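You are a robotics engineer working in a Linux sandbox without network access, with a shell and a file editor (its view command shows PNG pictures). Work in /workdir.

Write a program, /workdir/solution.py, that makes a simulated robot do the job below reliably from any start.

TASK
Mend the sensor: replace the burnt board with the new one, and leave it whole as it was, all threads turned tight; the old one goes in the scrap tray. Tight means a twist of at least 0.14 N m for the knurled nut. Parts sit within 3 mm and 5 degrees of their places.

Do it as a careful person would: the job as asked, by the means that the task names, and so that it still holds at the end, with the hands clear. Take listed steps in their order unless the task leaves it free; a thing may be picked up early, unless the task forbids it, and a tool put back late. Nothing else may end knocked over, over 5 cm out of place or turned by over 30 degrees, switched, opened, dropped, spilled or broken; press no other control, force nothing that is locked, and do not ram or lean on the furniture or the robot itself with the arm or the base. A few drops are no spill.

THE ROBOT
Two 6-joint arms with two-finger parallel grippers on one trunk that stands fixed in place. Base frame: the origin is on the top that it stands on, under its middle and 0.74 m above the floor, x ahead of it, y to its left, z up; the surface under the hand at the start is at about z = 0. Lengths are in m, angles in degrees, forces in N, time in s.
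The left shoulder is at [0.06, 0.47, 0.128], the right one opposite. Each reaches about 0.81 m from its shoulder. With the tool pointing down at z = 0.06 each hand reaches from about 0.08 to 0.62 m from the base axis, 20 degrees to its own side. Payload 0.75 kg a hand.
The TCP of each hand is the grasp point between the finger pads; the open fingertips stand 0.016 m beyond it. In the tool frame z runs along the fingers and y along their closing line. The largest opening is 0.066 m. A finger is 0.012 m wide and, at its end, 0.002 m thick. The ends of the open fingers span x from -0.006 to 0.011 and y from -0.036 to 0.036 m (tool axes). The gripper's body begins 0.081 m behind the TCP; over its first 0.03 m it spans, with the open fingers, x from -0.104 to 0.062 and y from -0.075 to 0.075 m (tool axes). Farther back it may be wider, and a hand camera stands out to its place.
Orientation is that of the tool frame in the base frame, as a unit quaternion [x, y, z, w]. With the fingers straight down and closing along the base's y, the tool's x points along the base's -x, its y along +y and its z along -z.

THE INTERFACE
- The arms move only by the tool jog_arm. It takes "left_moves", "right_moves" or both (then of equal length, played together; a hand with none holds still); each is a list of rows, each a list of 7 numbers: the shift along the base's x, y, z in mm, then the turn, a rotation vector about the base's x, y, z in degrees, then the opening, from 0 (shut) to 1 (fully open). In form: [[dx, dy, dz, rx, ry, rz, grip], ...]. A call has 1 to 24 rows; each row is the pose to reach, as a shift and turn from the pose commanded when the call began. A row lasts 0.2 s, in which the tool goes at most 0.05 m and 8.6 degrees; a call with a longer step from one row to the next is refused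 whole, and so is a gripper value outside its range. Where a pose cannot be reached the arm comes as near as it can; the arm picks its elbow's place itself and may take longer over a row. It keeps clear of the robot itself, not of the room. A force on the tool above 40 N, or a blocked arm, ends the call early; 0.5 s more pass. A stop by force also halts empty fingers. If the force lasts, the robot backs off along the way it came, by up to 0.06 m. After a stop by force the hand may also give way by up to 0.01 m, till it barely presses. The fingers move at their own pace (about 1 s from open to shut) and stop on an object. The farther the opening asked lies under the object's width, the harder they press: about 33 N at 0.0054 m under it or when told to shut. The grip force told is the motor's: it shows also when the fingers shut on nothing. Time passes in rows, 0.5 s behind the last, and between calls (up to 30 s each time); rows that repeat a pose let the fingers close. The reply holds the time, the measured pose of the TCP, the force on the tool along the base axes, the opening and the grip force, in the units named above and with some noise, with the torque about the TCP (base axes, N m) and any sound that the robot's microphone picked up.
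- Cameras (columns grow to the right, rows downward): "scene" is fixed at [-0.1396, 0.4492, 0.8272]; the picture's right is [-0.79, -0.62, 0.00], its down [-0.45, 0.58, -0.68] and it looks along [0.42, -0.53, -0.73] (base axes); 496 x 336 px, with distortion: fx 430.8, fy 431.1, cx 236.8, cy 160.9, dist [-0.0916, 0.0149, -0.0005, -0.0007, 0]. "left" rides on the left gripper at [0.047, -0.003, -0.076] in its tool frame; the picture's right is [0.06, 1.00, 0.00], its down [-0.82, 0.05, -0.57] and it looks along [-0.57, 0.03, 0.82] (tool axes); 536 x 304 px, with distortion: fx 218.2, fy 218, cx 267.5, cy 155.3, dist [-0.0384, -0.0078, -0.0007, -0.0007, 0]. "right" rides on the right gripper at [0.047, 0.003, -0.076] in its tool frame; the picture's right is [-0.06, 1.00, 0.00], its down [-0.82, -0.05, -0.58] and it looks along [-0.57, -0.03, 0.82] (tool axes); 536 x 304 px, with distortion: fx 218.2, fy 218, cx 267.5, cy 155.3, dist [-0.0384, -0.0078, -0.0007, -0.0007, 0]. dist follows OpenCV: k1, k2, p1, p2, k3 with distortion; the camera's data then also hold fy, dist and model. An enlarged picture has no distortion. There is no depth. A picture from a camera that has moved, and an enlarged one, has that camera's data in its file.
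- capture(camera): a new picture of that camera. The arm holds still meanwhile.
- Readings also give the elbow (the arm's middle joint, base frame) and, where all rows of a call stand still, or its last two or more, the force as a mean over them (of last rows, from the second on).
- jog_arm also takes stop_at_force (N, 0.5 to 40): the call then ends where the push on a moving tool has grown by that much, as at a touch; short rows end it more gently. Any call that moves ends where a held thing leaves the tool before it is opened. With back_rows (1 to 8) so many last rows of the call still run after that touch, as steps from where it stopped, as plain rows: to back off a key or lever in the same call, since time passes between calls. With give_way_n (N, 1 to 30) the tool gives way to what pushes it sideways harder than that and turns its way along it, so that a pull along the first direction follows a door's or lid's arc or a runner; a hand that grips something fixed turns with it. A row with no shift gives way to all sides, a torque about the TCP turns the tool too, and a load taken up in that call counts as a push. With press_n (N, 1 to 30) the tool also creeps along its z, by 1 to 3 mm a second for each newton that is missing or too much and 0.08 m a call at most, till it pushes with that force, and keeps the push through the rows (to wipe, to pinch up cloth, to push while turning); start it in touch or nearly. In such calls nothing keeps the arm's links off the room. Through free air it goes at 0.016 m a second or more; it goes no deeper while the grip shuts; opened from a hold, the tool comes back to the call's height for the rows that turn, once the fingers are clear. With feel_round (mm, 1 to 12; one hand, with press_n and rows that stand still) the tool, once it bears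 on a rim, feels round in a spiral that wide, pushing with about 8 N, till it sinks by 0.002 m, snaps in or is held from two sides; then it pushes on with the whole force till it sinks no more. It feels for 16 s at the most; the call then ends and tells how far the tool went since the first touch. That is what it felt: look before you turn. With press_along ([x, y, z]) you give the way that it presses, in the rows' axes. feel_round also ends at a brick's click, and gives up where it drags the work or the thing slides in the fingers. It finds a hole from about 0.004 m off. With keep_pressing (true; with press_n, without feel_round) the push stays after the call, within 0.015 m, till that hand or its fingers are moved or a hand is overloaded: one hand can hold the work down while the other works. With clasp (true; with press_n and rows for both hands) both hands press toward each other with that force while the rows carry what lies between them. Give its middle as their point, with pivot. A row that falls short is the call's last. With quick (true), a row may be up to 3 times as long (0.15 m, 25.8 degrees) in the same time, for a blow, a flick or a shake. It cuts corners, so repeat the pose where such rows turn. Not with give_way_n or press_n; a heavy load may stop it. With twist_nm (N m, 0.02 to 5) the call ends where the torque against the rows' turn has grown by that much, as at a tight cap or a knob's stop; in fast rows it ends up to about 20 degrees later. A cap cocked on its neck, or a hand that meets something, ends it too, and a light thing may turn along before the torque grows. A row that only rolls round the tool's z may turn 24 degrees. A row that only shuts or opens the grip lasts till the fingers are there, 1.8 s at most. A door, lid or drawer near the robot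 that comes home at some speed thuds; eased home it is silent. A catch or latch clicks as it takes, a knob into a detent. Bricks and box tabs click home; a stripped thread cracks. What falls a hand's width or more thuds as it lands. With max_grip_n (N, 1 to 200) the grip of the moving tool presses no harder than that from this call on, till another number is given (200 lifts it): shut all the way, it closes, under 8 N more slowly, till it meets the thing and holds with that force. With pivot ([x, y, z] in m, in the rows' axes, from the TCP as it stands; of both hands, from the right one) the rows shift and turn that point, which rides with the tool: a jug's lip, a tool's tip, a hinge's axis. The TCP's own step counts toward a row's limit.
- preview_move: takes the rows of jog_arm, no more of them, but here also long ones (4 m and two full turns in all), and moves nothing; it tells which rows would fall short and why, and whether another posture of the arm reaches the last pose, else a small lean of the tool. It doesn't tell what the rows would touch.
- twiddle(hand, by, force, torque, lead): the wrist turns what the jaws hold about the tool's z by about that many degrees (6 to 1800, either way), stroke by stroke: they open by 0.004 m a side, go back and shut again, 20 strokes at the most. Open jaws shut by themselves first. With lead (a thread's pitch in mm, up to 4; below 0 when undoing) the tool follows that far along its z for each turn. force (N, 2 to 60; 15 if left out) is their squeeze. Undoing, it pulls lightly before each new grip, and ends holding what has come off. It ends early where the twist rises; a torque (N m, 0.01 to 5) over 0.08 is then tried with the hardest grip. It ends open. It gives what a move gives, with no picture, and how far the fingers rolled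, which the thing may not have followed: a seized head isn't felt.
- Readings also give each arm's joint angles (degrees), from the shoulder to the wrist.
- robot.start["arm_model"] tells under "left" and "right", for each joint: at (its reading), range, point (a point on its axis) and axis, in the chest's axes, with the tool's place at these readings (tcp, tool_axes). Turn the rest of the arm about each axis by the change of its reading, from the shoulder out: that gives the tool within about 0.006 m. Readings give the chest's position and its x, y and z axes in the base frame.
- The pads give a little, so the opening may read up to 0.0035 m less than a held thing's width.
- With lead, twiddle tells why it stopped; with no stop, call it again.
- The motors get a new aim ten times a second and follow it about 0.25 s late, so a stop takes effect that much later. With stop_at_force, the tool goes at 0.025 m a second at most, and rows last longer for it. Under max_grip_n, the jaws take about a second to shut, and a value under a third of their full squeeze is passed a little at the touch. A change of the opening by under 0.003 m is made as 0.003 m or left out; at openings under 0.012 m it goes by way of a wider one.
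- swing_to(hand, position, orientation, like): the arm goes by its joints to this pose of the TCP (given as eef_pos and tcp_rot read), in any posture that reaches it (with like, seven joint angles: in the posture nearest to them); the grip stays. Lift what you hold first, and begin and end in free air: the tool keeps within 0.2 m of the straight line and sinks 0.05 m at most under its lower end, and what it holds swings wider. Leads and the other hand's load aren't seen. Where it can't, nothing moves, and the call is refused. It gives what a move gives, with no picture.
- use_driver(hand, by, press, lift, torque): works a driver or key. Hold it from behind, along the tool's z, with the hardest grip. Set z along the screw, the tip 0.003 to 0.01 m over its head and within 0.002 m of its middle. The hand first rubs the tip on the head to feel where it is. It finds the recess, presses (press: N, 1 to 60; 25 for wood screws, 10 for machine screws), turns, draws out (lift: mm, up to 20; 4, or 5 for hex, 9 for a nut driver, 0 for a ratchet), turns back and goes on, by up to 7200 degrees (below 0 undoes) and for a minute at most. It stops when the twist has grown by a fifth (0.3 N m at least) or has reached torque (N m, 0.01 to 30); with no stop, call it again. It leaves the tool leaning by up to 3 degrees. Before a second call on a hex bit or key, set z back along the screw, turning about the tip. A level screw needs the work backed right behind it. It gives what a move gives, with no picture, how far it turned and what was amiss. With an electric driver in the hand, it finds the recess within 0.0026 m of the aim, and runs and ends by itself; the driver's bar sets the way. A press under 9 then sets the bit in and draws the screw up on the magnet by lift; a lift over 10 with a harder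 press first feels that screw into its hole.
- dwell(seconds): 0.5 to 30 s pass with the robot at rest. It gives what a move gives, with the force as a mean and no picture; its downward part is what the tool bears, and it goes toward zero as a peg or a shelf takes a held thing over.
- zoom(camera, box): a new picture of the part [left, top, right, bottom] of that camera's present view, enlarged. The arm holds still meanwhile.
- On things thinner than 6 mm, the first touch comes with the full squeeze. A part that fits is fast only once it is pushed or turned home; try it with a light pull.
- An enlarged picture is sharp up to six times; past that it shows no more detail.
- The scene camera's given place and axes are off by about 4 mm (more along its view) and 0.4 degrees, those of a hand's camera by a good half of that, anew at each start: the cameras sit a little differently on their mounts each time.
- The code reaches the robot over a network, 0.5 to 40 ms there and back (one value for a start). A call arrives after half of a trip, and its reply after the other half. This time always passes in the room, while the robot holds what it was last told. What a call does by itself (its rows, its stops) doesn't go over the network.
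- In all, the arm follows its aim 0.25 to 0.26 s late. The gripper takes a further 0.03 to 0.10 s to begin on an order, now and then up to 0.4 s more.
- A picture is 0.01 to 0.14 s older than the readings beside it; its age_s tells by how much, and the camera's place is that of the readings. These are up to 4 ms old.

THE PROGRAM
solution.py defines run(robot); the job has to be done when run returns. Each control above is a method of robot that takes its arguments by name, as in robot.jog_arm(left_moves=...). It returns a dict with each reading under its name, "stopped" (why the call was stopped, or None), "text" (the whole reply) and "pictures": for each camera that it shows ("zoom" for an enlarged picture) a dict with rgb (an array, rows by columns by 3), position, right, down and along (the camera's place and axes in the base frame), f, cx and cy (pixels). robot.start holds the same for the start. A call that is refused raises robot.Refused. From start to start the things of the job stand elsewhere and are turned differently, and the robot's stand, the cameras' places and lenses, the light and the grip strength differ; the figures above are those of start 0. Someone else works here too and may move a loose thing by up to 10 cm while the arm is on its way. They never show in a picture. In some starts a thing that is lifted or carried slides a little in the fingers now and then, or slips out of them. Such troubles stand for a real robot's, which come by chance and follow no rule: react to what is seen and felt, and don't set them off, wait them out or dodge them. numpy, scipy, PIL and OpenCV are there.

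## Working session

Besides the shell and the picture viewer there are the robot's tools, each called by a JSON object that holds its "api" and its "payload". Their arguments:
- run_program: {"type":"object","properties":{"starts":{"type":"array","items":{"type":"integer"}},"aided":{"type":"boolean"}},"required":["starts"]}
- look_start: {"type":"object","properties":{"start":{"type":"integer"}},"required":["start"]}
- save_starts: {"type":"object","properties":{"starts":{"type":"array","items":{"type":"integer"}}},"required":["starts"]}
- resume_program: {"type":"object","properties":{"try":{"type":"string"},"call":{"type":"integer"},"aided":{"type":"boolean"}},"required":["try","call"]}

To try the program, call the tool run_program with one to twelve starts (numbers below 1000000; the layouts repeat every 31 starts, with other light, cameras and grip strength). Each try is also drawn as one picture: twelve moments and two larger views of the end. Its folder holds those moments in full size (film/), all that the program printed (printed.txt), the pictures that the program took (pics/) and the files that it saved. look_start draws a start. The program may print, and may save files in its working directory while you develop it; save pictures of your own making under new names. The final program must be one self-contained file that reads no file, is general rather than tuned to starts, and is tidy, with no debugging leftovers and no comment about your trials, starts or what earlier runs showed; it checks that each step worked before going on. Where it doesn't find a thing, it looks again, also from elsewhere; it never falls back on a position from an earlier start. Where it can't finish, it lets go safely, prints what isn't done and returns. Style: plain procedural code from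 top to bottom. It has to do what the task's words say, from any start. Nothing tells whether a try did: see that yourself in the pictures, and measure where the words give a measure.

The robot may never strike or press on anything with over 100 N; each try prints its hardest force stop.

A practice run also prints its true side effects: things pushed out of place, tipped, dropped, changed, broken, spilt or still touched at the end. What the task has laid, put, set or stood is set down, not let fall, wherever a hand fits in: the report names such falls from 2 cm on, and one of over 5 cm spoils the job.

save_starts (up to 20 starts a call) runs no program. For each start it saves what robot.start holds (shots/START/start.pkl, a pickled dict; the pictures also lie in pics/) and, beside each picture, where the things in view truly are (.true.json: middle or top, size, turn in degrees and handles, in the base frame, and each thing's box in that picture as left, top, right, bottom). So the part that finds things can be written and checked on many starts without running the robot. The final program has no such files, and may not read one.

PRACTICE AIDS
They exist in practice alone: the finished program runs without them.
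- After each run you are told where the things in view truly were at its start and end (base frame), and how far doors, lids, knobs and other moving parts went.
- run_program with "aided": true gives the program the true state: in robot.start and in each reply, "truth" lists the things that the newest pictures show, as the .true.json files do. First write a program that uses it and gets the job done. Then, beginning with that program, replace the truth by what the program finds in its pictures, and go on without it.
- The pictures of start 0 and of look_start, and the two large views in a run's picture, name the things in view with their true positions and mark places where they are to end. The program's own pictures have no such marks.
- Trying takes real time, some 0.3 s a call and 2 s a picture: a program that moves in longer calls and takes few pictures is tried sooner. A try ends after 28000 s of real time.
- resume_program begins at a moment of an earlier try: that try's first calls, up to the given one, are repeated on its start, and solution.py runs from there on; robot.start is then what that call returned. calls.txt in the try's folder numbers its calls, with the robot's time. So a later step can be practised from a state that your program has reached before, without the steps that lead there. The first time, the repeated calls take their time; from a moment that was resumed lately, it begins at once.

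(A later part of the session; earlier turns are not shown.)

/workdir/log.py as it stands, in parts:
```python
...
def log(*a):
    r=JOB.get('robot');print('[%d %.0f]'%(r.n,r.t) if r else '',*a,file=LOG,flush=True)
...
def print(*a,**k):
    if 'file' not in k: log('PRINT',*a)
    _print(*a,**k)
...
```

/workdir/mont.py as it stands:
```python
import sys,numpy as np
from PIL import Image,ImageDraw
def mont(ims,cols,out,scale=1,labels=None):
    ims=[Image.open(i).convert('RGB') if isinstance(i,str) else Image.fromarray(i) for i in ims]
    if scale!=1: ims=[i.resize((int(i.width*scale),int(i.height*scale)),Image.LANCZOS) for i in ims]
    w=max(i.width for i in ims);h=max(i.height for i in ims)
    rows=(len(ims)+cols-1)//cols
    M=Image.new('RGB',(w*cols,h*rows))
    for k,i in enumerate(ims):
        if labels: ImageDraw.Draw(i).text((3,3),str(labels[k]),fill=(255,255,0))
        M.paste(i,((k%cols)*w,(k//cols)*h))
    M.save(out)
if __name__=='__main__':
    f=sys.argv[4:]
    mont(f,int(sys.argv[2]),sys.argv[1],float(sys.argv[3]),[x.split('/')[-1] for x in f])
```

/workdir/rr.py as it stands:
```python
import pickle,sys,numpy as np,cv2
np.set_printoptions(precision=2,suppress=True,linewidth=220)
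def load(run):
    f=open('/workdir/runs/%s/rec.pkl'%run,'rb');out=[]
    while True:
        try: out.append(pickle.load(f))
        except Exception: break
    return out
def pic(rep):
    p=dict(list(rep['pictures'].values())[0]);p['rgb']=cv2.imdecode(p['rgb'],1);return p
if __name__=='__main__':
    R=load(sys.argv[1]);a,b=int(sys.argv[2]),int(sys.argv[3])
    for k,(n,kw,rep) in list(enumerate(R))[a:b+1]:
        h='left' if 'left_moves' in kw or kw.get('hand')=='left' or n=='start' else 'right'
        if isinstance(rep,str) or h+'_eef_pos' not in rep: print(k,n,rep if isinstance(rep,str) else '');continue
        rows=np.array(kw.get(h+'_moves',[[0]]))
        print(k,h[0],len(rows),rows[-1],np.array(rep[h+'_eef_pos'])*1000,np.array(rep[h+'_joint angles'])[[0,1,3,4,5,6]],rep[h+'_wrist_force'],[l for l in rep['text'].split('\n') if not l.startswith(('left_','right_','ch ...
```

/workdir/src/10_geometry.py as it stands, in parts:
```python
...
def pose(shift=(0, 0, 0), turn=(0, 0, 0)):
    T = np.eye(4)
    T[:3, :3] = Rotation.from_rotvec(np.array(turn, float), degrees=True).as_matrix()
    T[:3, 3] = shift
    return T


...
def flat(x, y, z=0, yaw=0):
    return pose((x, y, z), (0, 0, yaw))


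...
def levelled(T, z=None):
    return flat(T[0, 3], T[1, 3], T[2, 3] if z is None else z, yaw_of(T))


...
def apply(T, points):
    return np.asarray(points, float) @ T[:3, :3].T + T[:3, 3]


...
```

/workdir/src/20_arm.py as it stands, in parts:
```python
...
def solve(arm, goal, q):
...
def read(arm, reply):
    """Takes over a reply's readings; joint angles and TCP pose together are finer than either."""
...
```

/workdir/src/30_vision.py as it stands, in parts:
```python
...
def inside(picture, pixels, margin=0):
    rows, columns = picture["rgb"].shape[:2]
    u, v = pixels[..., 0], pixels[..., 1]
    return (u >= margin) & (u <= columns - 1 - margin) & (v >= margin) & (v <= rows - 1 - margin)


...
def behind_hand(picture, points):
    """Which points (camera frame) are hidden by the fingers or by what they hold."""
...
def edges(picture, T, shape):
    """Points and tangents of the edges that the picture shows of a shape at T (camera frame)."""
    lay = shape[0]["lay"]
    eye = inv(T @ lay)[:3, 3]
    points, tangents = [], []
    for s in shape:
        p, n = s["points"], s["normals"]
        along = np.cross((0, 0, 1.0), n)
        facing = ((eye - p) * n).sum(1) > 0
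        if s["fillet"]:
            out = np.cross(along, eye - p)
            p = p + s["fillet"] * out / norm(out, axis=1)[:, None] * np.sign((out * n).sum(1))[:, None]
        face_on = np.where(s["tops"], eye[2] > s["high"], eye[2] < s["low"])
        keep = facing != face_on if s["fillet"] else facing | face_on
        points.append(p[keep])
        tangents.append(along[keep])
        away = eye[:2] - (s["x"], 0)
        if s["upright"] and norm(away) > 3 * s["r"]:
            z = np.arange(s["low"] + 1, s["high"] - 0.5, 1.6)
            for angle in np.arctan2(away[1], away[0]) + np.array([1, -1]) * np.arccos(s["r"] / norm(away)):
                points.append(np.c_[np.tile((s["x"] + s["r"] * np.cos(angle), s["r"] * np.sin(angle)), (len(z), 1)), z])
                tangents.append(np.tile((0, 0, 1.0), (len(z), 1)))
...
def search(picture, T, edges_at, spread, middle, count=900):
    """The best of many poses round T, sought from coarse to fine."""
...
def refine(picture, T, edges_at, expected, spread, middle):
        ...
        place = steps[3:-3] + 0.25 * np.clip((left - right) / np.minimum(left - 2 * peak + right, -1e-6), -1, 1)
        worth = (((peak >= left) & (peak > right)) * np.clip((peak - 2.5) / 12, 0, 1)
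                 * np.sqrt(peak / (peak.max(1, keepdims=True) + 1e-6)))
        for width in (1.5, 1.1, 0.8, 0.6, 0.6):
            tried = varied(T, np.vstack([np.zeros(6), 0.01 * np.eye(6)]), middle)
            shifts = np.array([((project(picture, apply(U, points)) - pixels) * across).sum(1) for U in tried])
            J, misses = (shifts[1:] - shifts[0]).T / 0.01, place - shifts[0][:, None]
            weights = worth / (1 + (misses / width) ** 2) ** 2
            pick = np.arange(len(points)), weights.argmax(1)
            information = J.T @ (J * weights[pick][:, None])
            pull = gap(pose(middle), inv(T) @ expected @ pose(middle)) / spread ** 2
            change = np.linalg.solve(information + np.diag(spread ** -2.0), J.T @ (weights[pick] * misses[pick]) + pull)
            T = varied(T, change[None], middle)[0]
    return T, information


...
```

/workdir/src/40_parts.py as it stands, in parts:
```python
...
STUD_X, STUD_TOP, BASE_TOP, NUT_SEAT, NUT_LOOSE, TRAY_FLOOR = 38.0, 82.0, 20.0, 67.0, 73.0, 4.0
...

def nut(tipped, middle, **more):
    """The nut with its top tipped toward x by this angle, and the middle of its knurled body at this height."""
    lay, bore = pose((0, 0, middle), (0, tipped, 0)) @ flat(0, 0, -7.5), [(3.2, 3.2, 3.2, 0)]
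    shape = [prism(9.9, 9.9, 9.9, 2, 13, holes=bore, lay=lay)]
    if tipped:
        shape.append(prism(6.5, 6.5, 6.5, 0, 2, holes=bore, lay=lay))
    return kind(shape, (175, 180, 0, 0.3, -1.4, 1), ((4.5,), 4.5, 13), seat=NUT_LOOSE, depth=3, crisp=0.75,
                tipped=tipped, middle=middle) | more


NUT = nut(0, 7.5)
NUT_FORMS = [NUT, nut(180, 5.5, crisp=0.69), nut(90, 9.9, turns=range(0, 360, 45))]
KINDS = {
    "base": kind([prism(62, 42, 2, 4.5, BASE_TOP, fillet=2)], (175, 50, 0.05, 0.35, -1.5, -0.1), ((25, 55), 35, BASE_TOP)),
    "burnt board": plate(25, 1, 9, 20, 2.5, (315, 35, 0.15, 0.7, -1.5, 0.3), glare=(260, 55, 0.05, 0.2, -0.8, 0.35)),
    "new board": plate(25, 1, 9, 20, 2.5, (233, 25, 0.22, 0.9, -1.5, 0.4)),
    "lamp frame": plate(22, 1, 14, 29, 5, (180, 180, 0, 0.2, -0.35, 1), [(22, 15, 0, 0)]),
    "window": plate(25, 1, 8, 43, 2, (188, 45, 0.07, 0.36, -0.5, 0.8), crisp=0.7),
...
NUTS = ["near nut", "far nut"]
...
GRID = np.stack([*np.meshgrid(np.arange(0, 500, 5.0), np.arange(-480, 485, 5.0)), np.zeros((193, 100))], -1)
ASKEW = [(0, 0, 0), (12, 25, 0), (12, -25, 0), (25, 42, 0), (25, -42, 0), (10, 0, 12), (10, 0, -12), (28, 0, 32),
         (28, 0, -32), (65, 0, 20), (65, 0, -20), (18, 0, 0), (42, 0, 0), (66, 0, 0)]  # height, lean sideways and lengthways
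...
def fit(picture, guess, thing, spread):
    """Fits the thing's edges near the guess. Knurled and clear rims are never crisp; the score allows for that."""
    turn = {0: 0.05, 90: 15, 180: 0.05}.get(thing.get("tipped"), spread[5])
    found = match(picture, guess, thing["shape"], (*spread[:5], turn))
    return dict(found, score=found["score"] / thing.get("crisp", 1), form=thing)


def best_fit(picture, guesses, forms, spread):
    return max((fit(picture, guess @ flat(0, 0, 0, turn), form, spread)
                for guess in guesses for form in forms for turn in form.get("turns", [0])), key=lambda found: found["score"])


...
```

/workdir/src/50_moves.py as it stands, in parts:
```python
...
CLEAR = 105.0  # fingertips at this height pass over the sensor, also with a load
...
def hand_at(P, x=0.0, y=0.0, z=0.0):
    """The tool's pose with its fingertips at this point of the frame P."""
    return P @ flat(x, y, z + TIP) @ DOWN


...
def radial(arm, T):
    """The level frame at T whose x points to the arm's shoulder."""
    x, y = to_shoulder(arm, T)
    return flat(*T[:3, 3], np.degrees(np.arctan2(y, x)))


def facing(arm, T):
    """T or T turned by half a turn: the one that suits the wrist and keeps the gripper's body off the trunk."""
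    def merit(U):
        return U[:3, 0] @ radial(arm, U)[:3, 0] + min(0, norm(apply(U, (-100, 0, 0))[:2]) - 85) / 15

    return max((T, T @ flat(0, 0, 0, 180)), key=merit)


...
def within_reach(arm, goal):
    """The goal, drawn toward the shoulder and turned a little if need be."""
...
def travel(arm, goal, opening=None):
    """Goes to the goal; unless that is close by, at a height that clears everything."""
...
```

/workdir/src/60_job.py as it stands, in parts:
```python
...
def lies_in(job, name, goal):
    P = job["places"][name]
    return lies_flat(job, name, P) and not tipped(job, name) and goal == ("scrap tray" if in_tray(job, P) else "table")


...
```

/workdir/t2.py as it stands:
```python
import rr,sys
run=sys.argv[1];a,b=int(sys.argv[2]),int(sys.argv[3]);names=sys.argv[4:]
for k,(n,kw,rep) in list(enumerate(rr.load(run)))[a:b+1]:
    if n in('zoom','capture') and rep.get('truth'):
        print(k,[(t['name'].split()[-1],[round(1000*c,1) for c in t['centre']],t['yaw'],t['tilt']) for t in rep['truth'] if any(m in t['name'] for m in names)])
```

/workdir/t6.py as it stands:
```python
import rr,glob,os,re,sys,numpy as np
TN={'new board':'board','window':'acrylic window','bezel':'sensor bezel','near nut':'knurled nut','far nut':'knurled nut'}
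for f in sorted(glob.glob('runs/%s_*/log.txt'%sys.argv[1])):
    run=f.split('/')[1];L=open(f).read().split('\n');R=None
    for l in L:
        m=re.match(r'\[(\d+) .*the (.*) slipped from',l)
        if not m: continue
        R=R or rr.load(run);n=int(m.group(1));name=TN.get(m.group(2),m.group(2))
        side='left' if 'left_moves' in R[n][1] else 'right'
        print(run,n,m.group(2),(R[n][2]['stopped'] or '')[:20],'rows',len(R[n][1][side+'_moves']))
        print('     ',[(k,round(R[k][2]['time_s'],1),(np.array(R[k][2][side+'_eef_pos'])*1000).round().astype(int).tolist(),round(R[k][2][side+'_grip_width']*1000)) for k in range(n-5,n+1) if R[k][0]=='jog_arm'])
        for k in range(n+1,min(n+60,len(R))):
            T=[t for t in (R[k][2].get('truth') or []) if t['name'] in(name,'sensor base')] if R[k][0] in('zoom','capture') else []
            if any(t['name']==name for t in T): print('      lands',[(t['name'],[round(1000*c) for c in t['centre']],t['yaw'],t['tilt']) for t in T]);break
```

```bash
cd /workdir; for s in 1244 1247 1241; do echo == $s; grep -m1 -B12 -A6 "PRINT Trying" runs/044_start$s/log.txt | cut -c1-200; done; python3 t6.py 044
```

```text
== 1244
[810 904]  seated near nut True 68.4
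[810 904] STEP 14 fasten far nut
[813 906]    rec 0.77 n701 (0.2 -0.9 -0.0 -0.8 0.4 0.2) tilt 0.9
[815 907]    rec 0.76 n698 (-0.7 -0.5 0.1 -0.8 0.4 -0.0) tilt 0.9
[815 907]  located right sensor (148.1 13.1 0.1 47.8) [(155, 16, 0, -132.0, 0)] {'near nut': np.float64(68.4)} 6
[817 908]    rec 0.93 n96 (-0.2 0.3 -0.4) yaw -113 tipped 0
[819 910]    rec 0.93 n94 (0.9 0.5 0.3) yaw -113 tipped 0
[819 910]  located right far nut (262.7 -5.6 -0.2 -113.3) [(180, 44, 67, 122.0, 0), (268, -4, 0, -172.0, 0)]  6
[819 910]   down (263.5 -3.8 18.8) open 42
[821 912]   settle True (-0.5 -0.1 3.7 -0.2 -0.0 0.2)
[822 914]   go z3 (-1.2 -2.2 -1.3 -0.3 -0.1 -0.0) F(-0.2 0.7 5.2) Tz-0.02 w41.5 
[824 915]   settle True (-0.1 0.8 0.1 0.5 -0.2 -0.2)
[826 918] PRINT Trying again: the fingers did not get the far nut
[831 924]    rec 0.76 n702 (-0.1 -1.2 0.0 -0.8 0.4 0.1) tilt 0.9
[831 924]    rec 0.72 n738 (-0.1 -1.2 0.1 -0.8 -0.1 0.1) tilt 0.8
[833 926]    rec 0.76 n699 (-0.5 -0.6 0.3 -0.7 0.4 -0.1) tilt 0.8
[833 926]    rec 0.73 n721 (-0.5 -0.6 0.3 -0.7 0.1 -0.1) tilt 0.7
[835 926]    rec 0.84 n562 (0.3 -0.9 0.1 -0.8 -0.1 0.1) tilt 0.8
[835 926]    rec 0.18 n95 (-0.0 -0.0 -3.8 -0.0 -0.0 0.0) tilt 0.8
== 1247
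[873 969]    rec 0.73 n353 (-0.0 -0.6 1.1 0.2 -0.3 -0.1) tilt 0.3
[873 969]    rec 0.86 n94 (-0.0 0.2 2.4 0.0 0.0 -0.0) tilt 0.3
[873 969]  watch far nut True 72.4 (329.3 31.6 1.1 89.9) [(328, 31, 0, -90.0, 0)] [67, 73]
[873 969]  located left sensor (329.3 31.6 1.1 89.9) [(328, 31, 0, -90.0, 0)] {'near nut': np.float64(68.0), 'far nut': np.float64(72.4)} 7
[876 973]    rec 0.81 n401 (1.8 -0.2 -0.9 -0.4 -0.5 -0.2) tilt 0.7
[876 973]    rec 0.86 n94 (-0.1 0.1 1.0 0.0 -0.0 -0.0) tilt 0.7
[876 973]  watch far nut True 73.5 (329.0 32.7 -0.1 89.7) [(328, 31, 0, -90.0, 0)] [67, 73]
[876 973]   down (328.8 -5.3 93.4) open 32
[877 974]   go z99 (0.7 -1.1 -7.0 0.1 0.4 -0.1) F(6.6 -13.3 1.4) Tz-0.01 w32.0 
[877 974]   settle True (0.7 -1.1 -3.0 0.1 0.4 -0.1)
[878 975]   go z77 (0.6 -1.0 -4.9 -0.3 0.2 -0.1) F(8.5 -15.7 -0.2) Tz0.00 w32.0 
[883 979]   settle False (0.4 -0.3 3.9 -0.8 -0.2 -0.1)
[883 979] PRINT Trying again: the fingers met something on their way down
[889 990]    rec 0.78 n719 (-1.5 0.9 0.1 0.3 0.7 0.3) tilt 0.7
[889 990]    rec 0.84 n744 (-1.4 0.8 0.7 0.1 0.7 0.2) tilt 0.7
[891 991]    rec 0.79 n715 (-0.4 -0.1 -0.3 0.3 0.3 0.0) tilt 0.4
[891 991]    rec 0.82 n748 (-0.4 -0.1 -0.0 0.1 0.3 -0.0) tilt 0.4
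[893 993]   go z96 (0.9 0.2 -6.0 0.5 0.2 0.4) F(8.5 -15.2 0.7) Tz0.00 w66.0 
[894 993]    rec 0.72 n350 (-0.2 -0.8 0.5 0.1 -0.1 0.0) tilt 0.2
== 1241
[394 486]    rec 0.79 n592 (10.6 3.9 -10.0 1.0 3.7 4.3) tilt 3.8
[396 488]    cand [('0.89', '(294.0 -179.7)')]
[398 490]    rec 0.91 n592 (5.3 -1.3 -5.0 -0.5 -1.2 -0.4) tilt 1.3
[400 491]    rec 0.92 n472 (-1.2 0.6 4.2 0.1 0.5 0.1) tilt 0.5
[400 491]  located right scrap tray (295.8 -176.4 -0.8 69.2) [(286, -177, 0, -111.0, 0)]  0
[403 494]    rec 0.85 n265 (-0.3 0.3 0.0 0.2 0.4 0.2) tilt 0.5
[405 495]    rec 0.76 n262 (0.3 -0.6 0.2 -0.4 0.1 -0.3) tilt 0.4
[405 495]  located right burnt board (168.2 -51.9 0.2 101.4) [(158, -53, 0, -78.0, 0)]  0
[405 495]   down (167.8 -49.9 18.7) open 66
[406 496]   settle True (-0.4 0.9 2.8 0.1 0.2 -0.1)
[407 498]   go z3 (-0.5 -0.6 -0.9 0.3 0.0 -0.2) F(-0.1 0.5 2.4) Tz0.00 w66.1 
[407 498]   settle True (-0.5 -0.6 -0.9 0.3 0.0 -0.2)
[409 500] PRINT Trying again: the fingers did not get the burnt board
[414 507]    rec 0.93 n592 (0.8 -0.8 -4.8 -0.3 -2.0 0.2) tilt 2.0
[416 508]    rec 0.92 n517 (-0.2 1.0 4.0 0.3 0.3 -0.1) tilt 0.4
[416 508]  located right scrap tray (295.7 -176.3 -0.8 69.3) [(286, -177, 0, -111.0, 0)]  0
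[419 511]    rec 0.12 n266 (-5.6 21.7 -0.2 0.3 0.0 1.3) tilt 0.3
[421 513]    cand [('0.55', '(119.0 30.0)')]
[423 515]    rec 0.79 n265 (0.7 0.4 -0.6 -0.1 -0.2 0.3) tilt 0.3
044_start1251 354 lamp frame stopped in row 7 (ri rows 12
      [(349, 429.2, [150, -26, 47], 66), (350, 430.0, [150, -27, 46], 66), (351, 431.8, [150, -26, 47], 43), (352, 435.0, [151, -26, 101], 43), (353, 435.7, [151, -25, 115], 43), (354, 438.1, [301, -169, 119], 0)]
      lands [('sensor base', [154, -38, 41], -113.0, 0), ('lamp frame', [263, -141, 32], -118.0, 0)]
044_start1266 412 new board stopped in row 2 (le rows 3
      [(407, 498.9, [294, 192, 18], 49), (408, 500.3, [294, 191, 32], 49), (409, 501.4, [294, 188, 123], 49), (411, 503.7, [197, 40, 119], 49), (412, 505.1, [197, 39, 94], 0)]
      lands [('sensor base', [120, -157, 41], -144.0, 0), ('board', [209, 27, 8], -126.0, 0)]
```

```bash
cd /workdir && n=$(grep -n "PRINT Trying" runs/044_start1258/log.txt | head -1 | cut -d: -f1); sed -n "$((n-72)),$((n+50))p" runs/044_start1258/log.txt | grep -v " rec " | cut -c1-200; grep -h -A3 "depth" runs/044_start*/log.txt | grep -E "depth|pulled" | sed -E 's/\[[0-9 ]+\] +//' | tr '\n' ' ' | sed 's/depth //g; s/pulled //g' | fold -w 200
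```

```text
[649 741]   from (174.9 -45.1 104.8)
[651 744]   swing 93.1 (174.8 -45.3 93.4) F(-0.2 0.0 2.1) Tz0.00 w49.2 
[652 744]   grasp True (3.4 0.2 -17.0 2.5 -2.8 -0.4) [(176, -44, 75, -134.0, 0)] [(176, -43, 0, -134.0, 0)]
[653 746]   go z56 (0.4 0.4 5.1 0.4 -0.2 0.0) F(0.1 2.0 13.1) Tz-0.02 w49.2 
[661 752]  located right sensor (173.0 -46.9 0.4 46.2) [(176, -43, 0, -134.0, 0)] {} 5
[661 752] STEP 13 fasten near nut
[666 756]  located right near nut (260.0 -87.9 0.8 -117.6) [(262, -86, 0, 175.0, 0), (120, -158, 0, -158.0, 0)]  5
[666 756]   down (260.9 -86.1 19.8) open 42
[668 758]   settle True (0.3 1.4 1.9 0.1 0.2 -0.0)
[669 760]   go z4 (0.3 0.0 0.3 0.1 -0.2 -0.3) F(1.3 1.4 3.4) Tz-0.03 w42.0 
[669 760]   settle True (0.3 0.0 0.3 0.1 -0.2 -0.3)
[671 762]   shut near nut (260.9 -85.0 20.3) F(0.6 0.4 0.4) Tz0.06 w17.7 
[672 763]   go z19 (0.4 0.7 -1.6 -0.2 0.0 -0.1) F(0.9 0.6 -5.2) Tz-0.06 w17.7 
[675 766]  glanced sensor
[677 767]   grasp True (2.7 0.2 -19.1 -0.2 0.4 0.3) [(198, -17, 94, 158.0, 0), (120, -158, 0, -158.0, 0)] [(176, -43, 0, -134.0, 0)]
[679 769]   settle True (0.1 -0.1 -0.1 -0.1 0.0 0.2)
[679 769]   from (201.3 -17.3 105.4)
[681 772]   swing 94.4 (199.9 -15.7 101.6) F(-0.8 -3.9 18.9) Tz0.01 w17.7 
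[682 772]   grasp True (2.6 0.2 -19.0 -0.1 0.9 0.3) [(201, -16, 82, 158.0, 1), (120, -158, 0, -158.0, 0)] [(176, -43, 0, -134.0, 0)]
[683 774]   go z95 (1.0 1.1 -0.5 0.0 0.1 -0.2) F(1.4 3.2 -4.0) Tz-0.02 w17.7 
[685 774]   grasp True (2.3 0.1 -19.3 0.3 3.5 0.3) [(201, -17, 94, 158.0, 3), (120, -158, 0, -158.0, 0)] [(176, -43, 0, -134.0, 0)]
[694 782]   settle True (0.5 -0.2 -0.5 -0.1 0.2 0.1)
[694 782]   from (202.3 -17.0 105.0)
[696 785]   swing 94.5 (202.8 -17.3 101.3) F(-2.9 -10.2 13.7) Tz0.01 w17.7 
[697 785]   grasp True (2.3 0.3 -19.0 0.5 4.5 0.3) [(203, -18, 82, 158.0, 1), (120, -158, 0, -158.0, 0)] [(176, -43, 0, -134.0, 0)]
[698 786]   go z95 (0.4 0.2 0.6 -0.2 0.0 -0.5) F(0.9 1.0 -5.4) Tz0.00 w17.7 
[700 787]   grasp True (2.3 0.2 -19.0 0.1 4.6 0.3) [(202, -18, 96, 157.0, 1), (120, -158, 0, -158.0, 0)] [(176, -43, 0, -134.0, 0)]
[705 791]   settle True (0.1 0.6 -0.0 0.5 0.2 -0.0)
[705 791]   from (201.1 -16.7 105.1)
[707 794]   swing 94.1 (200.2 -17.5 101.5) F(-0.8 -2.7 15.6) Tz0.02 w17.7 
[708 794]   grasp True (2.3 0.2 -18.9 0.3 4.7 0.3) [(200, -18, 82, 158.0, 1), (120, -158, 0, -158.0, 0)] [(176, -43, 0, -134.0, 0)]
[709 796]   go z95 (0.1 1.0 0.8 0.4 -0.2 -0.1) F(0.0 2.3 -4.6) Tz0.01 w17.7 
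[711 796]   grasp True (2.2 0.2 -19.1 0.1 4.6 0.3) [(203, -16, 98, 158.0, 1), (120, -158, 0, -158.0, 0)] [(176, -43, 0, -134.0, 0)]
[714 800]   settle True (0.2 0.3 -1.1 -0.1 -0.2 0.1)
[714 800]   from (203.0 -15.4 104.1)
[716 802]   swing 94.2 (203.9 -15.7 101.4) F(-3.0 -8.6 16.5) Tz0.04 w17.7 
[717 802]   grasp True (2.3 0.2 -19.0 0.3 4.2 0.3) [(204, -16, 82, 158.0, 1), (120, -158, 0, -158.0, 0)] [(176, -43, 0, -134.0, 0)]
[718 804]   go z95 (0.3 1.5 -2.7 0.1 -0.0 -0.0) F(-0.6 -1.5 -5.3) Tz0.00 w17.7 
[720 805]   grasp True (2.3 0.2 -19.0 0.1 4.5 0.3) [(204, -18, 91, 158.0, 0), (120, -158, 0, -158.0, 0)] [(176, -43, 0, -134.0, 0)]
[722 807]   settle True (-0.1 -0.5 0.4 -0.0 0.1 0.1)
[722 807]   from (202.7 -17.8 105.5)
[724 810]   swing 94.1 (202.2 -18.7 101.5) F(-2.5 -6.5 16.6) Tz0.00 w17.7 
[725 810]   grasp True (2.2 0.2 -19.0 0.2 4.6 0.3) [(203, -19, 82, 158.0, 1), (120, -158, 0, -158.0, 0)] [(176, -43, 0, -134.0, 0)]
[726 811]   go z95 (-0.2 2.4 -1.7 0.2 -0.0 0.0) F(0.5 0.4 -5.6) Tz-0.04 w17.7 
[728 812]   grasp True (2.2 0.2 -19.1 0.1 4.6 0.3) [(204, -14, 97, 158.0, 1), (120, -158, 0, -158.0, 0)] [(176, -43, 0, -134.0, 0)]
[730 814]   settle True (-0.0 0.5 -0.2 0.0 -0.2 0.2)
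[730 814]   from (201.0 -15.2 105.1)
[732 817]   swing 94.3 (201.7 -13.5 101.2) F(-1.7 -8.7 13.5) Tz0.03 w17.7 
[733 817]   grasp True (2.3 0.2 -18.9 -0.3 4.9 0.3) [(202, -14, 82, 158.0, 0), (120, -158, 0, -158.0, 0)] [(176, -43, 0, -134.0, 0)]
[734 819]   go z95 (-0.4 0.0 -0.8 -0.1 0.1 -0.0) F(0.1 0.7 -4.9) Tz-0.03 w17.7 
[734 819] PRINT Trying again: the near nut does not go onto the studs
[736 821]   go z105 (-1.0 -0.1 -1.0 -0.3 0.1 -0.0) F(0.9 2.1 -3.5) Tz-0.01 w17.7 
[736 821]  spot near nut (240.0 -120.0 -117.2)
[739 823]   grasp True (2.1 0.1 -19.0 -0.3 5.0 0.3) [(242, -117, 40, 174.0, 1), (120, -158, 0, -158.0, 0)] [(176, -43, 0, -134.0, 0)]
[741 826]   go z1 (-1.7 -0.1 2.4 -0.2 0.4 0.0) F(-0.9 0.6 11.1) Tz-0.08 w17.7 
[753 836]  watch near nut False 0.0 (172.9 -46.5 0.9 46.3) [(176, -43, 0, -134.0, 0)] [0, 0]
[753 836]  located right sensor (172.9 -46.5 0.9 46.3) [(176, -43, 0, -134.0, 0)] {} 5
[761 843]    cand [('1.03', '(189.5 -162.2)')]
[765 846]  located right near nut (191.0 -162.1 0.7 180.0) [(193, -160, 0, 174.0, 0), (120, -158, 0, -158.0, 0)]  5
[765 846]   down (191.8 -160.2 19.7) open 42
[769 850]   settle True (-0.3 -0.4 0.6 -0.3 0.1 0.3)
[770 852]   go z4 (-0.2 2.8 3.7 0.4 0.0 -0.1) F(-1.2 1.7 7.1) Tz0.03 w41.4 
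[773 854]   settle True (-0.0 -0.2 0.0 -0.3 -0.1 0.1)
[775 856]   shut near nut (192.5 -160.3 19.9) F(-0.1 0.1 0.9) Tz0.00 w17.7 
[776 858]   go z19 (-0.0 0.3 -0.6 -0.1 0.0 0.0) F(-0.4 -0.3 -5.1) Tz-0.08 w17.7 
[779 860]  glanced sensor
[781 861]   grasp True (1.6 0.1 -19.3 -0.2 1.3 0.0) [(202, -17, 95, 157.0, 0), (120, -158, 0, -158.0, 0)] [(176, -43, 0, -134.0, 0)]
[784 864]   settle True (-0.3 -0.0 -0.9 -0.1 0.6 -0.2)
[784 864]   from (200.2 -17.3 105.2)
[786 867]   swing 95.2 (200.2 -18.2 101.8) F(-3.2 -9.3 16.4) Tz0.01 w17.7 
[787 867]   grasp True (1.5 0.1 -19.3 -0.3 1.5 0.0) [(202, -18, 82, 157.0, 2), (120, -158, 0, -158.0, 0)] [(176, -43, 0, -134.0, 0)]
[788 869]   go z96 (0.6 2.5 0.9 0.1 -0.0 0.1) F(0.1 -0.8 -3.8) Tz-0.03 w17.7 
[790 869]   grasp True (1.5 0.2 -19.3 -0.3 1.6 0.0) [(202, -15, 93, 157.0, 2), (120, -158, 0, -158.0, 0)] [(176, -43, 0, -134.0, 0)]
[797 875]   settle True (-0.4 -0.4 0.2 0.2 -0.1 -0.0)
[797 875]   from (200.1 -17.5 106.4)
[799 878]   swing 95.1 (201.0 -19.5 102.1) F(-3.0 -8.4 13.6) Tz-0.04 w17.7 
[800 878]   grasp True (1.5 0.1 -19.3 -0.4 1.6 0.0) [(202, -19, 82, 158.0, 2), (120, -158, 0, -158.0, 0)] [(176, -43, 0, -134.0, 0)]
[801 880]   go z96 (0.4 -0.4 -0.9 -0.2 0.1 0.1) F(-1.1 1.8 -3.7) Tz-0.01 w17.7 
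[803 880]   grasp True (1.5 0.1 -19.3 -0.6 1.8 0.0) [(201, -18, 96, 157.0, 1), (120, -158, 0, -158.0, 0)] [(176, -43, 0, -134.0, 0)]
[807 884]   settle True (-0.5 0.1 -0.4 0.4 -0.0 0.0)
[807 884]   from (199.1 -17.9 105.8)
[809 887]   swing 95.2 (200.5 -17.1 95.9) F(-1.0 -2.0 1.8) Tz0.00 w17.7 
26.0 35.0 True 25.3 25.5 False 26.7 33.6 True 27.3 36.6 True 25.7 33.4 True 27.3 34.7 True 25.7 28.6 False 26.5 38.4 True 25.6 25.3 False 25.1 31.0 True 26.1 35.5 True 26.9 32.8 True 25.0 32.2 True 26
.5 26.7 False 27.1 36.1 True 26.2 34.8 True 24.5 31.9 True 25.5 24.9 False 28.5 43.6 True 26.0 37.2 True 26.0 34.4 True 28.0 28.1 False 26.4 35.8 True 28.6 39.1 True 26.1 36.6 True 26.7 37.9 True 27.4
 35.1 True 26.5 26.9 False 26.3 26.3 False 25.9 35.4 True 24.0 25.2 False 25.8 35.7 True 25.9 35.8 True 
```

```bash
cd /workdir && python3 - <<'E'
import glob,re,collections
st=collections.defaultdict(list)
for f in sorted(glob.glob('runs/03[67]_*/log.txt')+glob.glob('runs/04[024]_*/log.txt')):
    cur=None;n=0
    for l in open(f):
        m=re.search(r'STEP (\d+) \w+ (.*)',l)
        if m:
            if n: st[cur].append(n)
            cur=m.group(2).strip();n=0
        if ' swing ' in l: n+=1
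    if n: st[cur].append(n)
for k,v in st.items(): print(k,sorted(collections.Counter(v).items()))
c=collections.Counter()
for f in sorted(glob.glob('runs/03[67]_*/log.txt')+glob.glob('runs/04[024]_*/log.txt')):
    for l in open(f):
        if 'PRINT Trying' in l: c[re.sub(r'(near|far) nut|burnt board|new board|lamp frame|window|gel carrier|bezel','X',l.split('again: ')[1].strip())]+=1
print(c.most_common())
E
```

```text
the new board on [(1, 8), (2, 2), (3, 1), (5, 1)]
the lamp frame on [(1, 8), (2, 3), (3, 1)]
the window on [(1, 11), (2, 1)]
the gel carrier on [(1, 8), (2, 3), (3, 1)]
the bezel on [(1, 8), (2, 3), (3, 1)]
the near nut on [(1, 7), (2, 4), (3, 1)]
the far nut on [(1, 6), (2, 3), (4, 1), (6, 1), (7, 1)]
new board sensor [(1, 40), (2, 5), (3, 1), (7, 1)]
lamp frame sensor [(1, 42), (2, 4)]
window sensor [(1, 40), (2, 4), (3, 1)]
gel carrier sensor [(1, 41), (2, 4)]
bezel sensor [(1, 32), (2, 11), (3, 2)]
near nut [(1, 29), (2, 14), (3, 1), (9, 1)]
far nut [(1, 34), (2, 5), (3, 3), (4, 2), (6, 1)]
[('the X slipped from the fingers', 17), ('the right arm was stopped on its way', 8), ('the fingers did not get the X', 7), ("it can't be seen how the X sits in the fingers", 7), ('the left arm was stopped on its way', 5), ('the X met something where it was to be set down', 4), ('the X does not go onto the studs', 3), ("a place is out of the right arm's reach", 1), ('the sensor no longer stands where it did', 1), ('the sensor is not to be seen', 1), ('the X is not where it was', 1), ('the fingers met something on their way down', 1), ('there is no room on the table for the X', 1)]
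```

```bash
cd /workdir && ls runs/044_start1253/ && python3 - <<'E'
import glob,pickle,collections
def last_truth(f):
    T={}
    with open(f,'rb') as h:
        while True:
            try: n,kw,rep=pickle.load(h)
            except Exception: break
            if isinstance(rep,dict) and rep.get('truth'):
                for t in rep['truth']: T[t['name']]=t
    return T
for f in sorted(glob.glob('runs/04[024]_*/rec.pkl')+glob.glob('runs/037_*/rec.pkl')):
    T=last_truth(f)
    y=T['sensor base']['yaw']
    fl=[n for n in ['board','lamp frame','acrylic window','gel carrier','sensor bezel'] if n in T and abs((T[n]['yaw']-y+180)%360-180)>90]
    print(f.split('/')[1],y,fl,end=' | ')
E
```

```text
calls.txt
film
film.png
job0_0.pkl
job10_497.pkl
job11_527.pkl
job12_558.pkl
job13_591.pkl
job14_734.pkl
job15_885.pkl
job1_51.pkl
job2_167.pkl
job3_269.pkl
job4_295.pkl
job5_316.pkl
job6_338.pkl
job7_360.pkl
job8_387.pkl
job9_463.pkl
log.txt
pics
printed.txt
rec.pkl
solution.py
037_start310 -124.0 [] | 037_start312 -134.0 [] | 037_start313 -115.0 [] | 037_start314 -132.0 [] | 037_start315 -115.0 [] | 037_start319 -139.0 [] | 037_start323 -43.0 [] | 037_start326 -137.0 [] | 037_start327 -154.0 [] | 037_start332 -93.0 ['acrylic window'] | 037_start336 -143.0 [] | 037_start339 -109.0 ['lamp frame'] | 040_start332 -93.0 [] | 040_start626 -144.0 [] | 040_start628 -128.0 [] | 040_start630 -136.0 [] | 040_start631 -113.0 [] | 040_start632 -126.0 [] | 040_start634 -104.0 [] | 040_start640 -77.0 [] | 040_start641 -138.0 [] | 040_start643 -101.0 [] | 040_start645 -126.0 [] | 040_start649 -93.0 [] | 042_start626 -143.0 [] | 042_start930 -122.0 [] | 042_start932 -133.0 [] | 042_start933 -114.0 [] | 042_start935 -115.0 [] | 042_start937 121.0 ['board'] | 042_start939 -140.0 [] | 042_start942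 -127.0 [] | 042_start946 -140.0 [] | 042_start949 -128.0 [] | 042_start954 -120.0 [] | 042_start957 -111.0 [] | 044_start1241 -71.0 [] | 044_start1244 -137.0 [] | 044_start1247 -93.0 [] | 044_start1251 -112.0 [] | 044_start1253 -45.0 [] | 044_start1254 -102.0 [] | 044_start1255 -59.0 [] | 044_start1257 -154.0 [] | 044_start1258 -133.0 [] | 044_start1266 -145.0 [] | 044_start1268 -110.0 [] | 044_start1270 -82.0 [] | 
```

```bash
cd /workdir && grep -E "located .* (new board|lamp frame|window|gel carrier|bezel|burnt)" runs/044_start1253/log.txt | cut -c1-100; cat t11.py; ls runs/044_start1253/pics | head -5; ls *.png pics | head -30
```

```text
[295 371]  located right bezel (149.1 -138.9 -1.7 -105.1) [(147, -142, 0, -104.0, 0)]  4
[316 394]  located right gel carrier (99.0 -237.7 0.2 -40.1) [(98, -242, 0, -39.0, 0)]  3
[338 418]  located right window (421.8 -399.2 3.1 -109.0) [(419, -401, 0, -108.0, 0)]  2
[360 442]  located right lamp frame (349.6 -188.8 1.7 -105.3) [(347, -191, 0, -104.0, 0)]  1
[387 472]  located right burnt board (282.7 -326.4 5.9 -77.6) [(280, -329, 4, -77.0, 0)]  0
[390 480]  located left new board (249.2 210.6 0.0 95.6) [(248, 208, 0, -85.0, 0)]  0
[406 495]  located left new board (249.6 208.6 -0.4 94.2) [(248, 208, 0, -85.0, 0)]  0
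[433 526]  located right new board (203.2 41.6 -1.2 77.2) [(199, 39, 0, -102.0, 0)]  0
[467 560]  located right lamp frame (349.8 -189.2 1.3 -105.5) [(347, -191, 0, -104.0, 0)]  1
[502 595]  located right window (421.6 -399.9 2.5 -109.1) [(419, -401, 0, -108.0, 0)]  2
[532 624]  located right gel carrier (99.7 -238.1 -0.5 -40.3) [(98, -242, 0, -39.0, 0)]  3
[563 653]  located right bezel (150.4 -138.8 -1.2 -105.2) [(147, -142, 0, -104.0, 0)]  4
from lib import *
import sys
run=sys.argv[1];R=rr.load(run)
ks=[int(a) for a in sys.argv[2:]]
mont([rr.pic(R[k][2])['rgb'] for k in ks],3,'m.png',0.9,ks)
000_left.json
000_left.png
000_right.json
000_right.png
000_scene.json
m.png

pics:
```

```bash
cd /workdir && python3 t11.py 044_start1253 433 467 502 532 563 387
```

```text
(no output)
```

View /workdir/m.png

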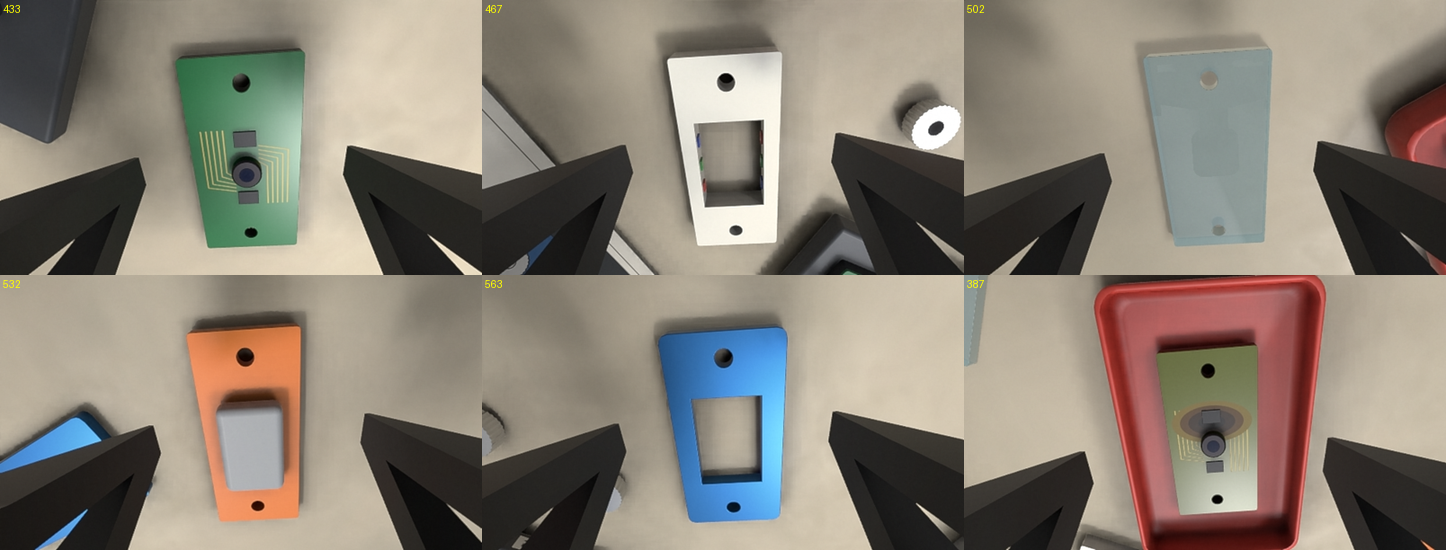

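```bash
cd /workdir && awk 'length>120 {print FILENAME":"FNR": "$0}' src/*.py; python3 -m pyflakes --version 2>&1 | head -1; cat src/*.py | wc -l
```

```text
src/30_vision.py:287:     views.append(dict(q=picture["q"], seen=found["seen"] @ pose(found["middle"]), weight=np.linalg.cholesky(inv(doubt)).T))
src/40_parts.py:34:     "base": kind([prism(62, 42, 2, 4.5, BASE_TOP, fillet=2)], (175, 50, 0.05, 0.35, -1.5, -0.1), ((25, 55), 35, BASE_TOP)),
src/40_parts.py:39:     "gel carrier": plate(22, 1, 8, 51, 2.5, (0, 25, 0.3, 1.5, -1.2, 0.6), extra=[prism(20, 13.5, 3, 8, 19, fillet=2, rims=())]),
src/40_parts.py:88:          (28, 0, -32), (65, 0, 20), (65, 0, -20), (18, 0, 0), (42, 0, 0), (66, 0, 0)]  # height, lean sideways and lengthways
src/40_parts.py:95:     return pixels, inside(picture, pixels, 2) & (seen[..., 2] > 0) & (norm(seen, axis=-1) < 600) & ~behind_hand(picture, seen)
src/40_parts.py:115:         picture["colours"] = np.dstack([np.degrees(np.arctan2(v, u)), np.hypot(u, v), change.mean(2)]).astype(np.float32)
src/40_parts.py:139:                 for guess in guesses for form in forms for turn in form.get("turns", [0])), key=lambda found: found["score"])
src/40_parts.py:174:         if len(tried) < count and all(norm(place[:3, 2:] @ (120, 1) - other) > b for other in tried) and possible(place):
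src/50_moves.py:152:     points = [(x, side * (opening / 2 + 2 + 0.45 * up), TIP - up) for x in (-5, 12) for side in (1, -1) for up in (0, 8, 15)]
src/50_moves.py:235:     for back, height, spread in ((40, 140, (5, 5, 7, 5 * lean, 5 * lean, 4)), (0, CLEAR, (2, 2, 3, 3 * lean, 3 * lean, 1.5))):
src/60_job.py:174:     """Gives a nut that has fallen over a quarter turn toward upright: in the open, a leaning hand rolls it half round."""
src/60_job.py:234:     return (arm["mount"] @ found["seen"] @ flat(KINDS[name]["x"], 0, NUT_SEAT))[2, 3] if found["score"] > 0.5 else np.nan
src/60_job.py:453:     if not ("burnt board" in job["places"] and "burnt board" not in job["on"] and lies_in(job, "burnt board", "scrap tray")):
python3.13: No module named pyflakes
1697
```

```bash
cd /workdir && python3 - <<'E'
def rep(p,a,b):
    s=open(p).read();assert s.count(a)==1,(p,a,s.count(a));open(p,'w').write(s.replace(a,b))
rep('src/30_vision.py','''    views.append(dict(q=picture["q"], seen=found["seen"] @ pose(found["middle"]), weight=np.linalg.cholesky(inv(doubt)).T))
''','''    views.append(dict(q=picture["q"], seen=found["seen"] @ pose(found["middle"]),
                      weight=np.linalg.cholesky(inv(doubt)).T))
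''')
p='src/40_parts.py'
rep(p,'''(175, 50, 0.05, 0.35, -1.5, -0.1), ((25, 55), 35, BASE_TOP)),''','''(175, 50, 0.05, 0.35, -1.5, -0.1),
                 ((25, 55), 35, BASE_TOP)),''')
rep(p,'''(0, 25, 0.3, 1.5, -1.2, 0.6), extra=''','''(0, 25, 0.3, 1.5, -1.2, 0.6),
                         extra=''')
rep(p,'''ASKEW = [(0, 0, 0),''','''# How a fallen part may lie: its height, and its lean sideways and lengthways.
ASKEW = [(0, 0, 0),''')
rep(p,'''(66, 0, 0)]  # height, lean sideways and lengthways''','''(66, 0, 0)]''')
rep(p,'''    return pixels, inside(picture, pixels, 2) & (seen[..., 2] > 0) & (norm(seen, axis=-1) < 600) & ~behind_hand(picture, seen)
''','''    ahead = (seen[..., 2] > 0) & (norm(seen, axis=-1) < 600)
    return pixels, ahead & inside(picture, pixels, 2) & ~behind_hand(picture, seen)
''')
rep(p,'''        picture["colours"] = np.dstack([np.degrees(np.arctan2(v, u)), np.hypot(u, v), change.mean(2)]).astype(np.float32)
''','''        layers = [np.degrees(np.arctan2(v, u)), np.hypot(u, v), change.mean(2)]
        picture["colours"] = np.dstack(layers).astype(np.float32)
''')
rep(p,'''    return max((fit(picture, guess @ flat(0, 0, 0, turn), form, spread)
                for guess in guesses for form in forms for turn in form.get("turns", [0])), key=lambda found: found["score"])
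''','''    fits = [fit(picture, guess @ flat(0, 0, 0, turn), form, spread)
            for guess in guesses for form in forms for turn in form.get("turns", [0])]
    return max(fits, key=lambda found: found["score"])
''')
rep(p,'''        if len(tried) < count and all(norm(place[:3, 2:] @ (120, 1) - other) > b for other in tried) and possible(place):
            tried.append(place[:3, 2:] @ (120, 1))
''','''        mark = apply(place, (0, 0, 120))  # tells poses apart by place and by lean
        if len(tried) < count and all(norm(mark - other) > b for other in tried) and possible(place):
            tried.append(mark)
''')
p='src/50_moves.py'
rep(p,'''TIP - up) for x in (-5, 12) for side in (1, -1) for up in (0, 8, 15)]''','''TIP - up)
              for x in (-5, 12) for side in (1, -1) for up in (0, 8, 15)]''')
rep(p,'''    for back, height, spread in ((40, 140, (5, 5, 7, 5 * lean, 5 * lean, 4)), (0, CLEAR, (2, 2, 3, 3 * lean, 3 * lean, 1.5))):
        frame_ = radial(arm, P) if name in NUTS else facing(arm, levelled(P))
        travel(arm, within_reach(arm, hand_at(frame_, back,''','''    views = [(40, 140, (5, 5, 7, 5 * lean, 5 * lean, 4)), (0, CLEAR, (2, 2, 3, 3 * lean, 3 * lean, 1.5))]
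    for back, height, spread in views:
        level = radial(arm, P) if name in NUTS else facing(arm, levelled(P))
        travel(arm, within_reach(arm, hand_at(level, back,''')
p='src/60_job.py'
rep(p,'''    """Gives a nut that has fallen over a quarter turn toward upright: in the open, a leaning hand rolls it half round."""''',
'''    """Gives a fallen nut a quarter turn toward upright: on open table, a leaning hand rolls it half round."""''')
rep(p,'''    return (arm["mount"] @ found["seen"] @ flat(KINDS[name]["x"], 0, NUT_SEAT))[2, 3] if found["score"] > 0.5 else np.nan
''','''    stud = arm["mount"] @ found["seen"] @ flat(KINDS[name]["x"], 0, NUT_SEAT)
    return stud[2, 3] if found["score"] > 0.5 else np.nan
''')
rep(p,'''    if not ("burnt board" in job["places"] and "burnt board" not in job["on"] and lies_in(job, "burnt board", "scrap tray")):
''','''    if "burnt board" in job["on"] or "burnt board" not in job["places"] or not lies_in(job, "burnt board", "scrap tray"):
''')
E
awk 'length>120 {print FILENAME":"FNR": "$0}' src/*.py
python3 - <<'E'
# unused names
import ast,re,glob
src=''.join(open(f).read() for f in sorted(glob.glob('/workdir/src/*.py')))
t=ast.parse(src)
names=[n.name for n in t.body if isinstance(n,(ast.FunctionDef,ast.ClassDef))]
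for n in t.body:
    if isinstance(n,ast.Assign):
        for x in n.targets:
            names+= [e.id for e in ast.walk(x) if isinstance(e,ast.Name)]
for n in names:
    if len(re.findall(r'\b'+n+r'\b',src))<2: print('unused',n)
for f in t.body:
    if isinstance(f,ast.FunctionDef):
        st={n.id for n in ast.walk(f) if isinstance(n,ast.Name) and isinstance(n.ctx,ast.Store)}|{a.arg for a in f.args.args}
        ld={n.id for n in ast.walk(f) if isinstance(n,ast.Name) and isinstance(n.ctx,ast.Load)}
        if st-ld-{'_'}: print(f.name,st-ld-{'_'})
        sh=st&set(names)
        if sh: print('shadow',f.name,sh)
E
```

```text
src/60_job.py:454:     if "burnt board" in job["on"] or "burnt board" not in job["places"] or not lies_in(job, "burnt board", "scrap tray"):
unused run
shadow edges {'facing'}
shadow refine {'pick'}
shadow nut {'tipped'}
shadow best_fit {'forms', 'guesses'}
shadow watch_nut {'nut'}
```

```bash
cd /workdir && python3 - <<'E'
import re
def rep(p,a,b,n=1):
    s=open(p).read();assert s.count(a)==n,(p,a,s.count(a));open(p,'w').write(s.replace(a,b))
p='src/30_vision.py'
rep(p,'facing = ((eye - p) * n)','side_on = ((eye - p) * n)')
rep(p,'keep = facing != face_on if s["fillet"] else facing | face_on','keep = side_on != face_on if s["fillet"] else side_on | face_on')
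rep(p,'pick = np.arange','chosen = np.arange')
s=open(p).read();s=s.replace('[pick]','[chosen]');open(p,'w').write(s)
rep(p,'''            change = np.linalg.solve(information + np.diag(spread ** -2.0), J.T @ (weights[chosen] * misses[chosen]) + pull)
''','''            pull += J.T @ (weights[chosen] * misses[chosen])
            change = np.linalg.solve(information + np.diag(spread ** -2.0), pull)
''')
p='src/40_parts.py'
rep(p,'def nut(tipped, middle','def nut_kind(tip, middle')
rep(p,'(0, tipped, 0)','(0, tip, 0)')
rep(p,'    if tipped:\n','    if tip:\n')
rep(p,'tipped=tipped','tipped=tip')
rep(p,'NUT = nut(0','NUT = nut_kind(0');rep(p,'nut(180','nut_kind(180');rep(p,' nut(90',' nut_kind(90')
rep(p,'def best_fit(picture, guesses, forms, spread)','def best_fit(picture, poses, things, spread)')
rep(p,'''fit(picture, guess @ flat(0, 0, 0, turn), form, spread)
            for guess in guesses for form in forms for turn in form.get("turns", [0])]''','''fit(picture, guess @ flat(0, 0, 0, turn), thing, spread)
            for guess in poses for thing in things for turn in thing.get("turns", [0])]''')
p='src/60_job.py'
rep(p,'''    if "burnt board" in job["on"] or "burnt board" not in job["places"] or not lies_in(job, "burnt board", "scrap tray"):
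''','''    taken_off = "burnt board" in job["places"] and "burnt board" not in job["on"]
    if not (taken_off and lies_in(job, "burnt board", "scrap tray")):
''')
E
awk 'length>120 {print FILENAME":"FNR": "$0}' src/*.py; for r in 030 031 032 033 034 035 036 037 040 042 044; do python3 t6.py $r 2>/dev/null | grep -E "lands|^0" | paste - - | sed -E 's/stopped in row.*lands//; s/\(.sensor base.[^)]*\),? ?//' | cut -c1-170; done
```

```text
035_start7 323 gel carrier  [('gel carrier', [328, 27, 61], -91.0, 0)]
035_start9 493 window  [('acrylic window', [275, 164, 4], -54.0, 0)]
036_start21 622 gel carrier  [('gel carrier', [202, 216, 10], -65.0, 0)]
036_start27 408 burnt board  [('burnt board', [221, -11, 28], -111.0, 0)]
036_start28 500 window  [('acrylic window', [340, 150, 4], -49.0, 0)]
036_start7 646 bezel  [('sensor bezel', [252, 190, 4], -55.0, 0)]
037_start312 270 bezel  [('sensor bezel', [91, -97, 4], -131.0, 180)]
037_start323 581 gel carrier  [('gel carrier', [127, -252, 10], -107.0, 0)]
037_start327 520 bezel  [('sensor bezel', [292, 152, 4], -64.0, 0)]
040_start626 499 window  [('acrylic window', [165, -223, 4], -115.0, 0)]
040_start626 792 far nut  [('knurled nut', [191, -17, 73], 106.0, 0), ('knurled nut', [174, -131, 7], 7.0, 180)]
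040_start630 571 bezel  [('sensor bezel', [91, -193, 4], -98.0, 0)]
040_start632 284 bezel  [('sensor bezel', [287, 121, 4], -57.0, 0)]
040_start641 583 bezel  [('sensor bezel', [242, 182, 4], -61.0, 0)]
042_start626 564 gel carrier  [('gel carrier', [90, -178, 10], -95.0, 0)]
042_start930 584 gel carrier  [('gel carrier', [338, 123, 10], -52.0, 0)]
042_start937 287 far nut  [('knurled nut', [333, 152, 7], -99.0, 0), ('knurled nut', [231, 239, 79], -41.0, 0)]
044_start1251 354 lamp frame  [('lamp frame', [263, -141, 32], -118.0, 0)]
044_start1266 412 new board  [('board', [209, 27, 8], -126.0, 0)]
```

```bash
cd /workdir && grep -E "bezel|PRINT" runs/037_start312/log.txt | cut -c1-170; python3 t2.py 037_start312 262 275 "sensor bezel" | cut -c1-200
```

```text
[257 328] STEP 3 advance bezel table
[262 331]  spot bezel (280.0 -80.0 -119.4)
[267 336]   shut bezel (130.3 -151.8 76.6) F(0.5 -0.1 -0.1) Tz0.04 w49.1 
[270 340] PRINT Trying again: the bezel slipped from the fingers
[277 344]  askew bezel None [(91, -97, 0, -131.0, 180)]
[283 349]  located right bezel (76.7 -95.7 -1.1 -129.2) [(91, -97, 0, -131.0, 180)]  4
[284 349]  spot bezel (280.0 -80.0 -119.4)
[294 364]  drew bezel (76.7 -95.7 -1.1) (57.3 -79.9 -1.1)
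[299 370]  located right bezel (63.2 -80.9 -0.9 -131.4) [(78, -82, 0, -133.0, 180)]  4
[300 370]  spot bezel (280.0 -80.0 -119.4)
[306 376]   shut bezel (61.4 -83.3 17.3) F(-0.4 0.8 0.0) Tz-0.06 w49.1 
[318 389]  located right bezel (279.8 -80.3 -1.5 -119.5) [(293, -84, 1, -121.0, 180)]  4
[612 693] STEP 12 advance bezel sensor
[617 697]  located right bezel (280.0 -79.6 -3.3 -119.5) [(293, -84, 1, -121.0, 180)]  4
[623 703]   shut bezel (279.5 -81.4 14.6) F(-2.2 -4.1 -0.2) Tz-0.01 w49.1 
[968 1097] PRINT The sensor is mended, both nuts are tight and the burnt board is in the scrap tray.
262 [('bezel', [145.0, -152.0, 63.0], -135.0, 0)]
273 [('bezel', [91.0, -97.0, 4.0], -131.0, 180)]
275 [('bezel', [91.0, -97.0, 4.0], -131.0, 180)]
```

```bash
cd /workdir && python3 - <<'E'
from lib import *
ims=[];lab=[]
for run,ks in (('037_start312',[283,299,318,617]),('044_start1253',[295,563])):
    R=rr.load(run)
    for k in ks:
        ims.append(rr.pic(R[k][2])['rgb']);lab.append(run[-4:]+' %d'%k)
mont(ims,3,'m.png',1.0,lab)
E
```

```text
(no output)
```

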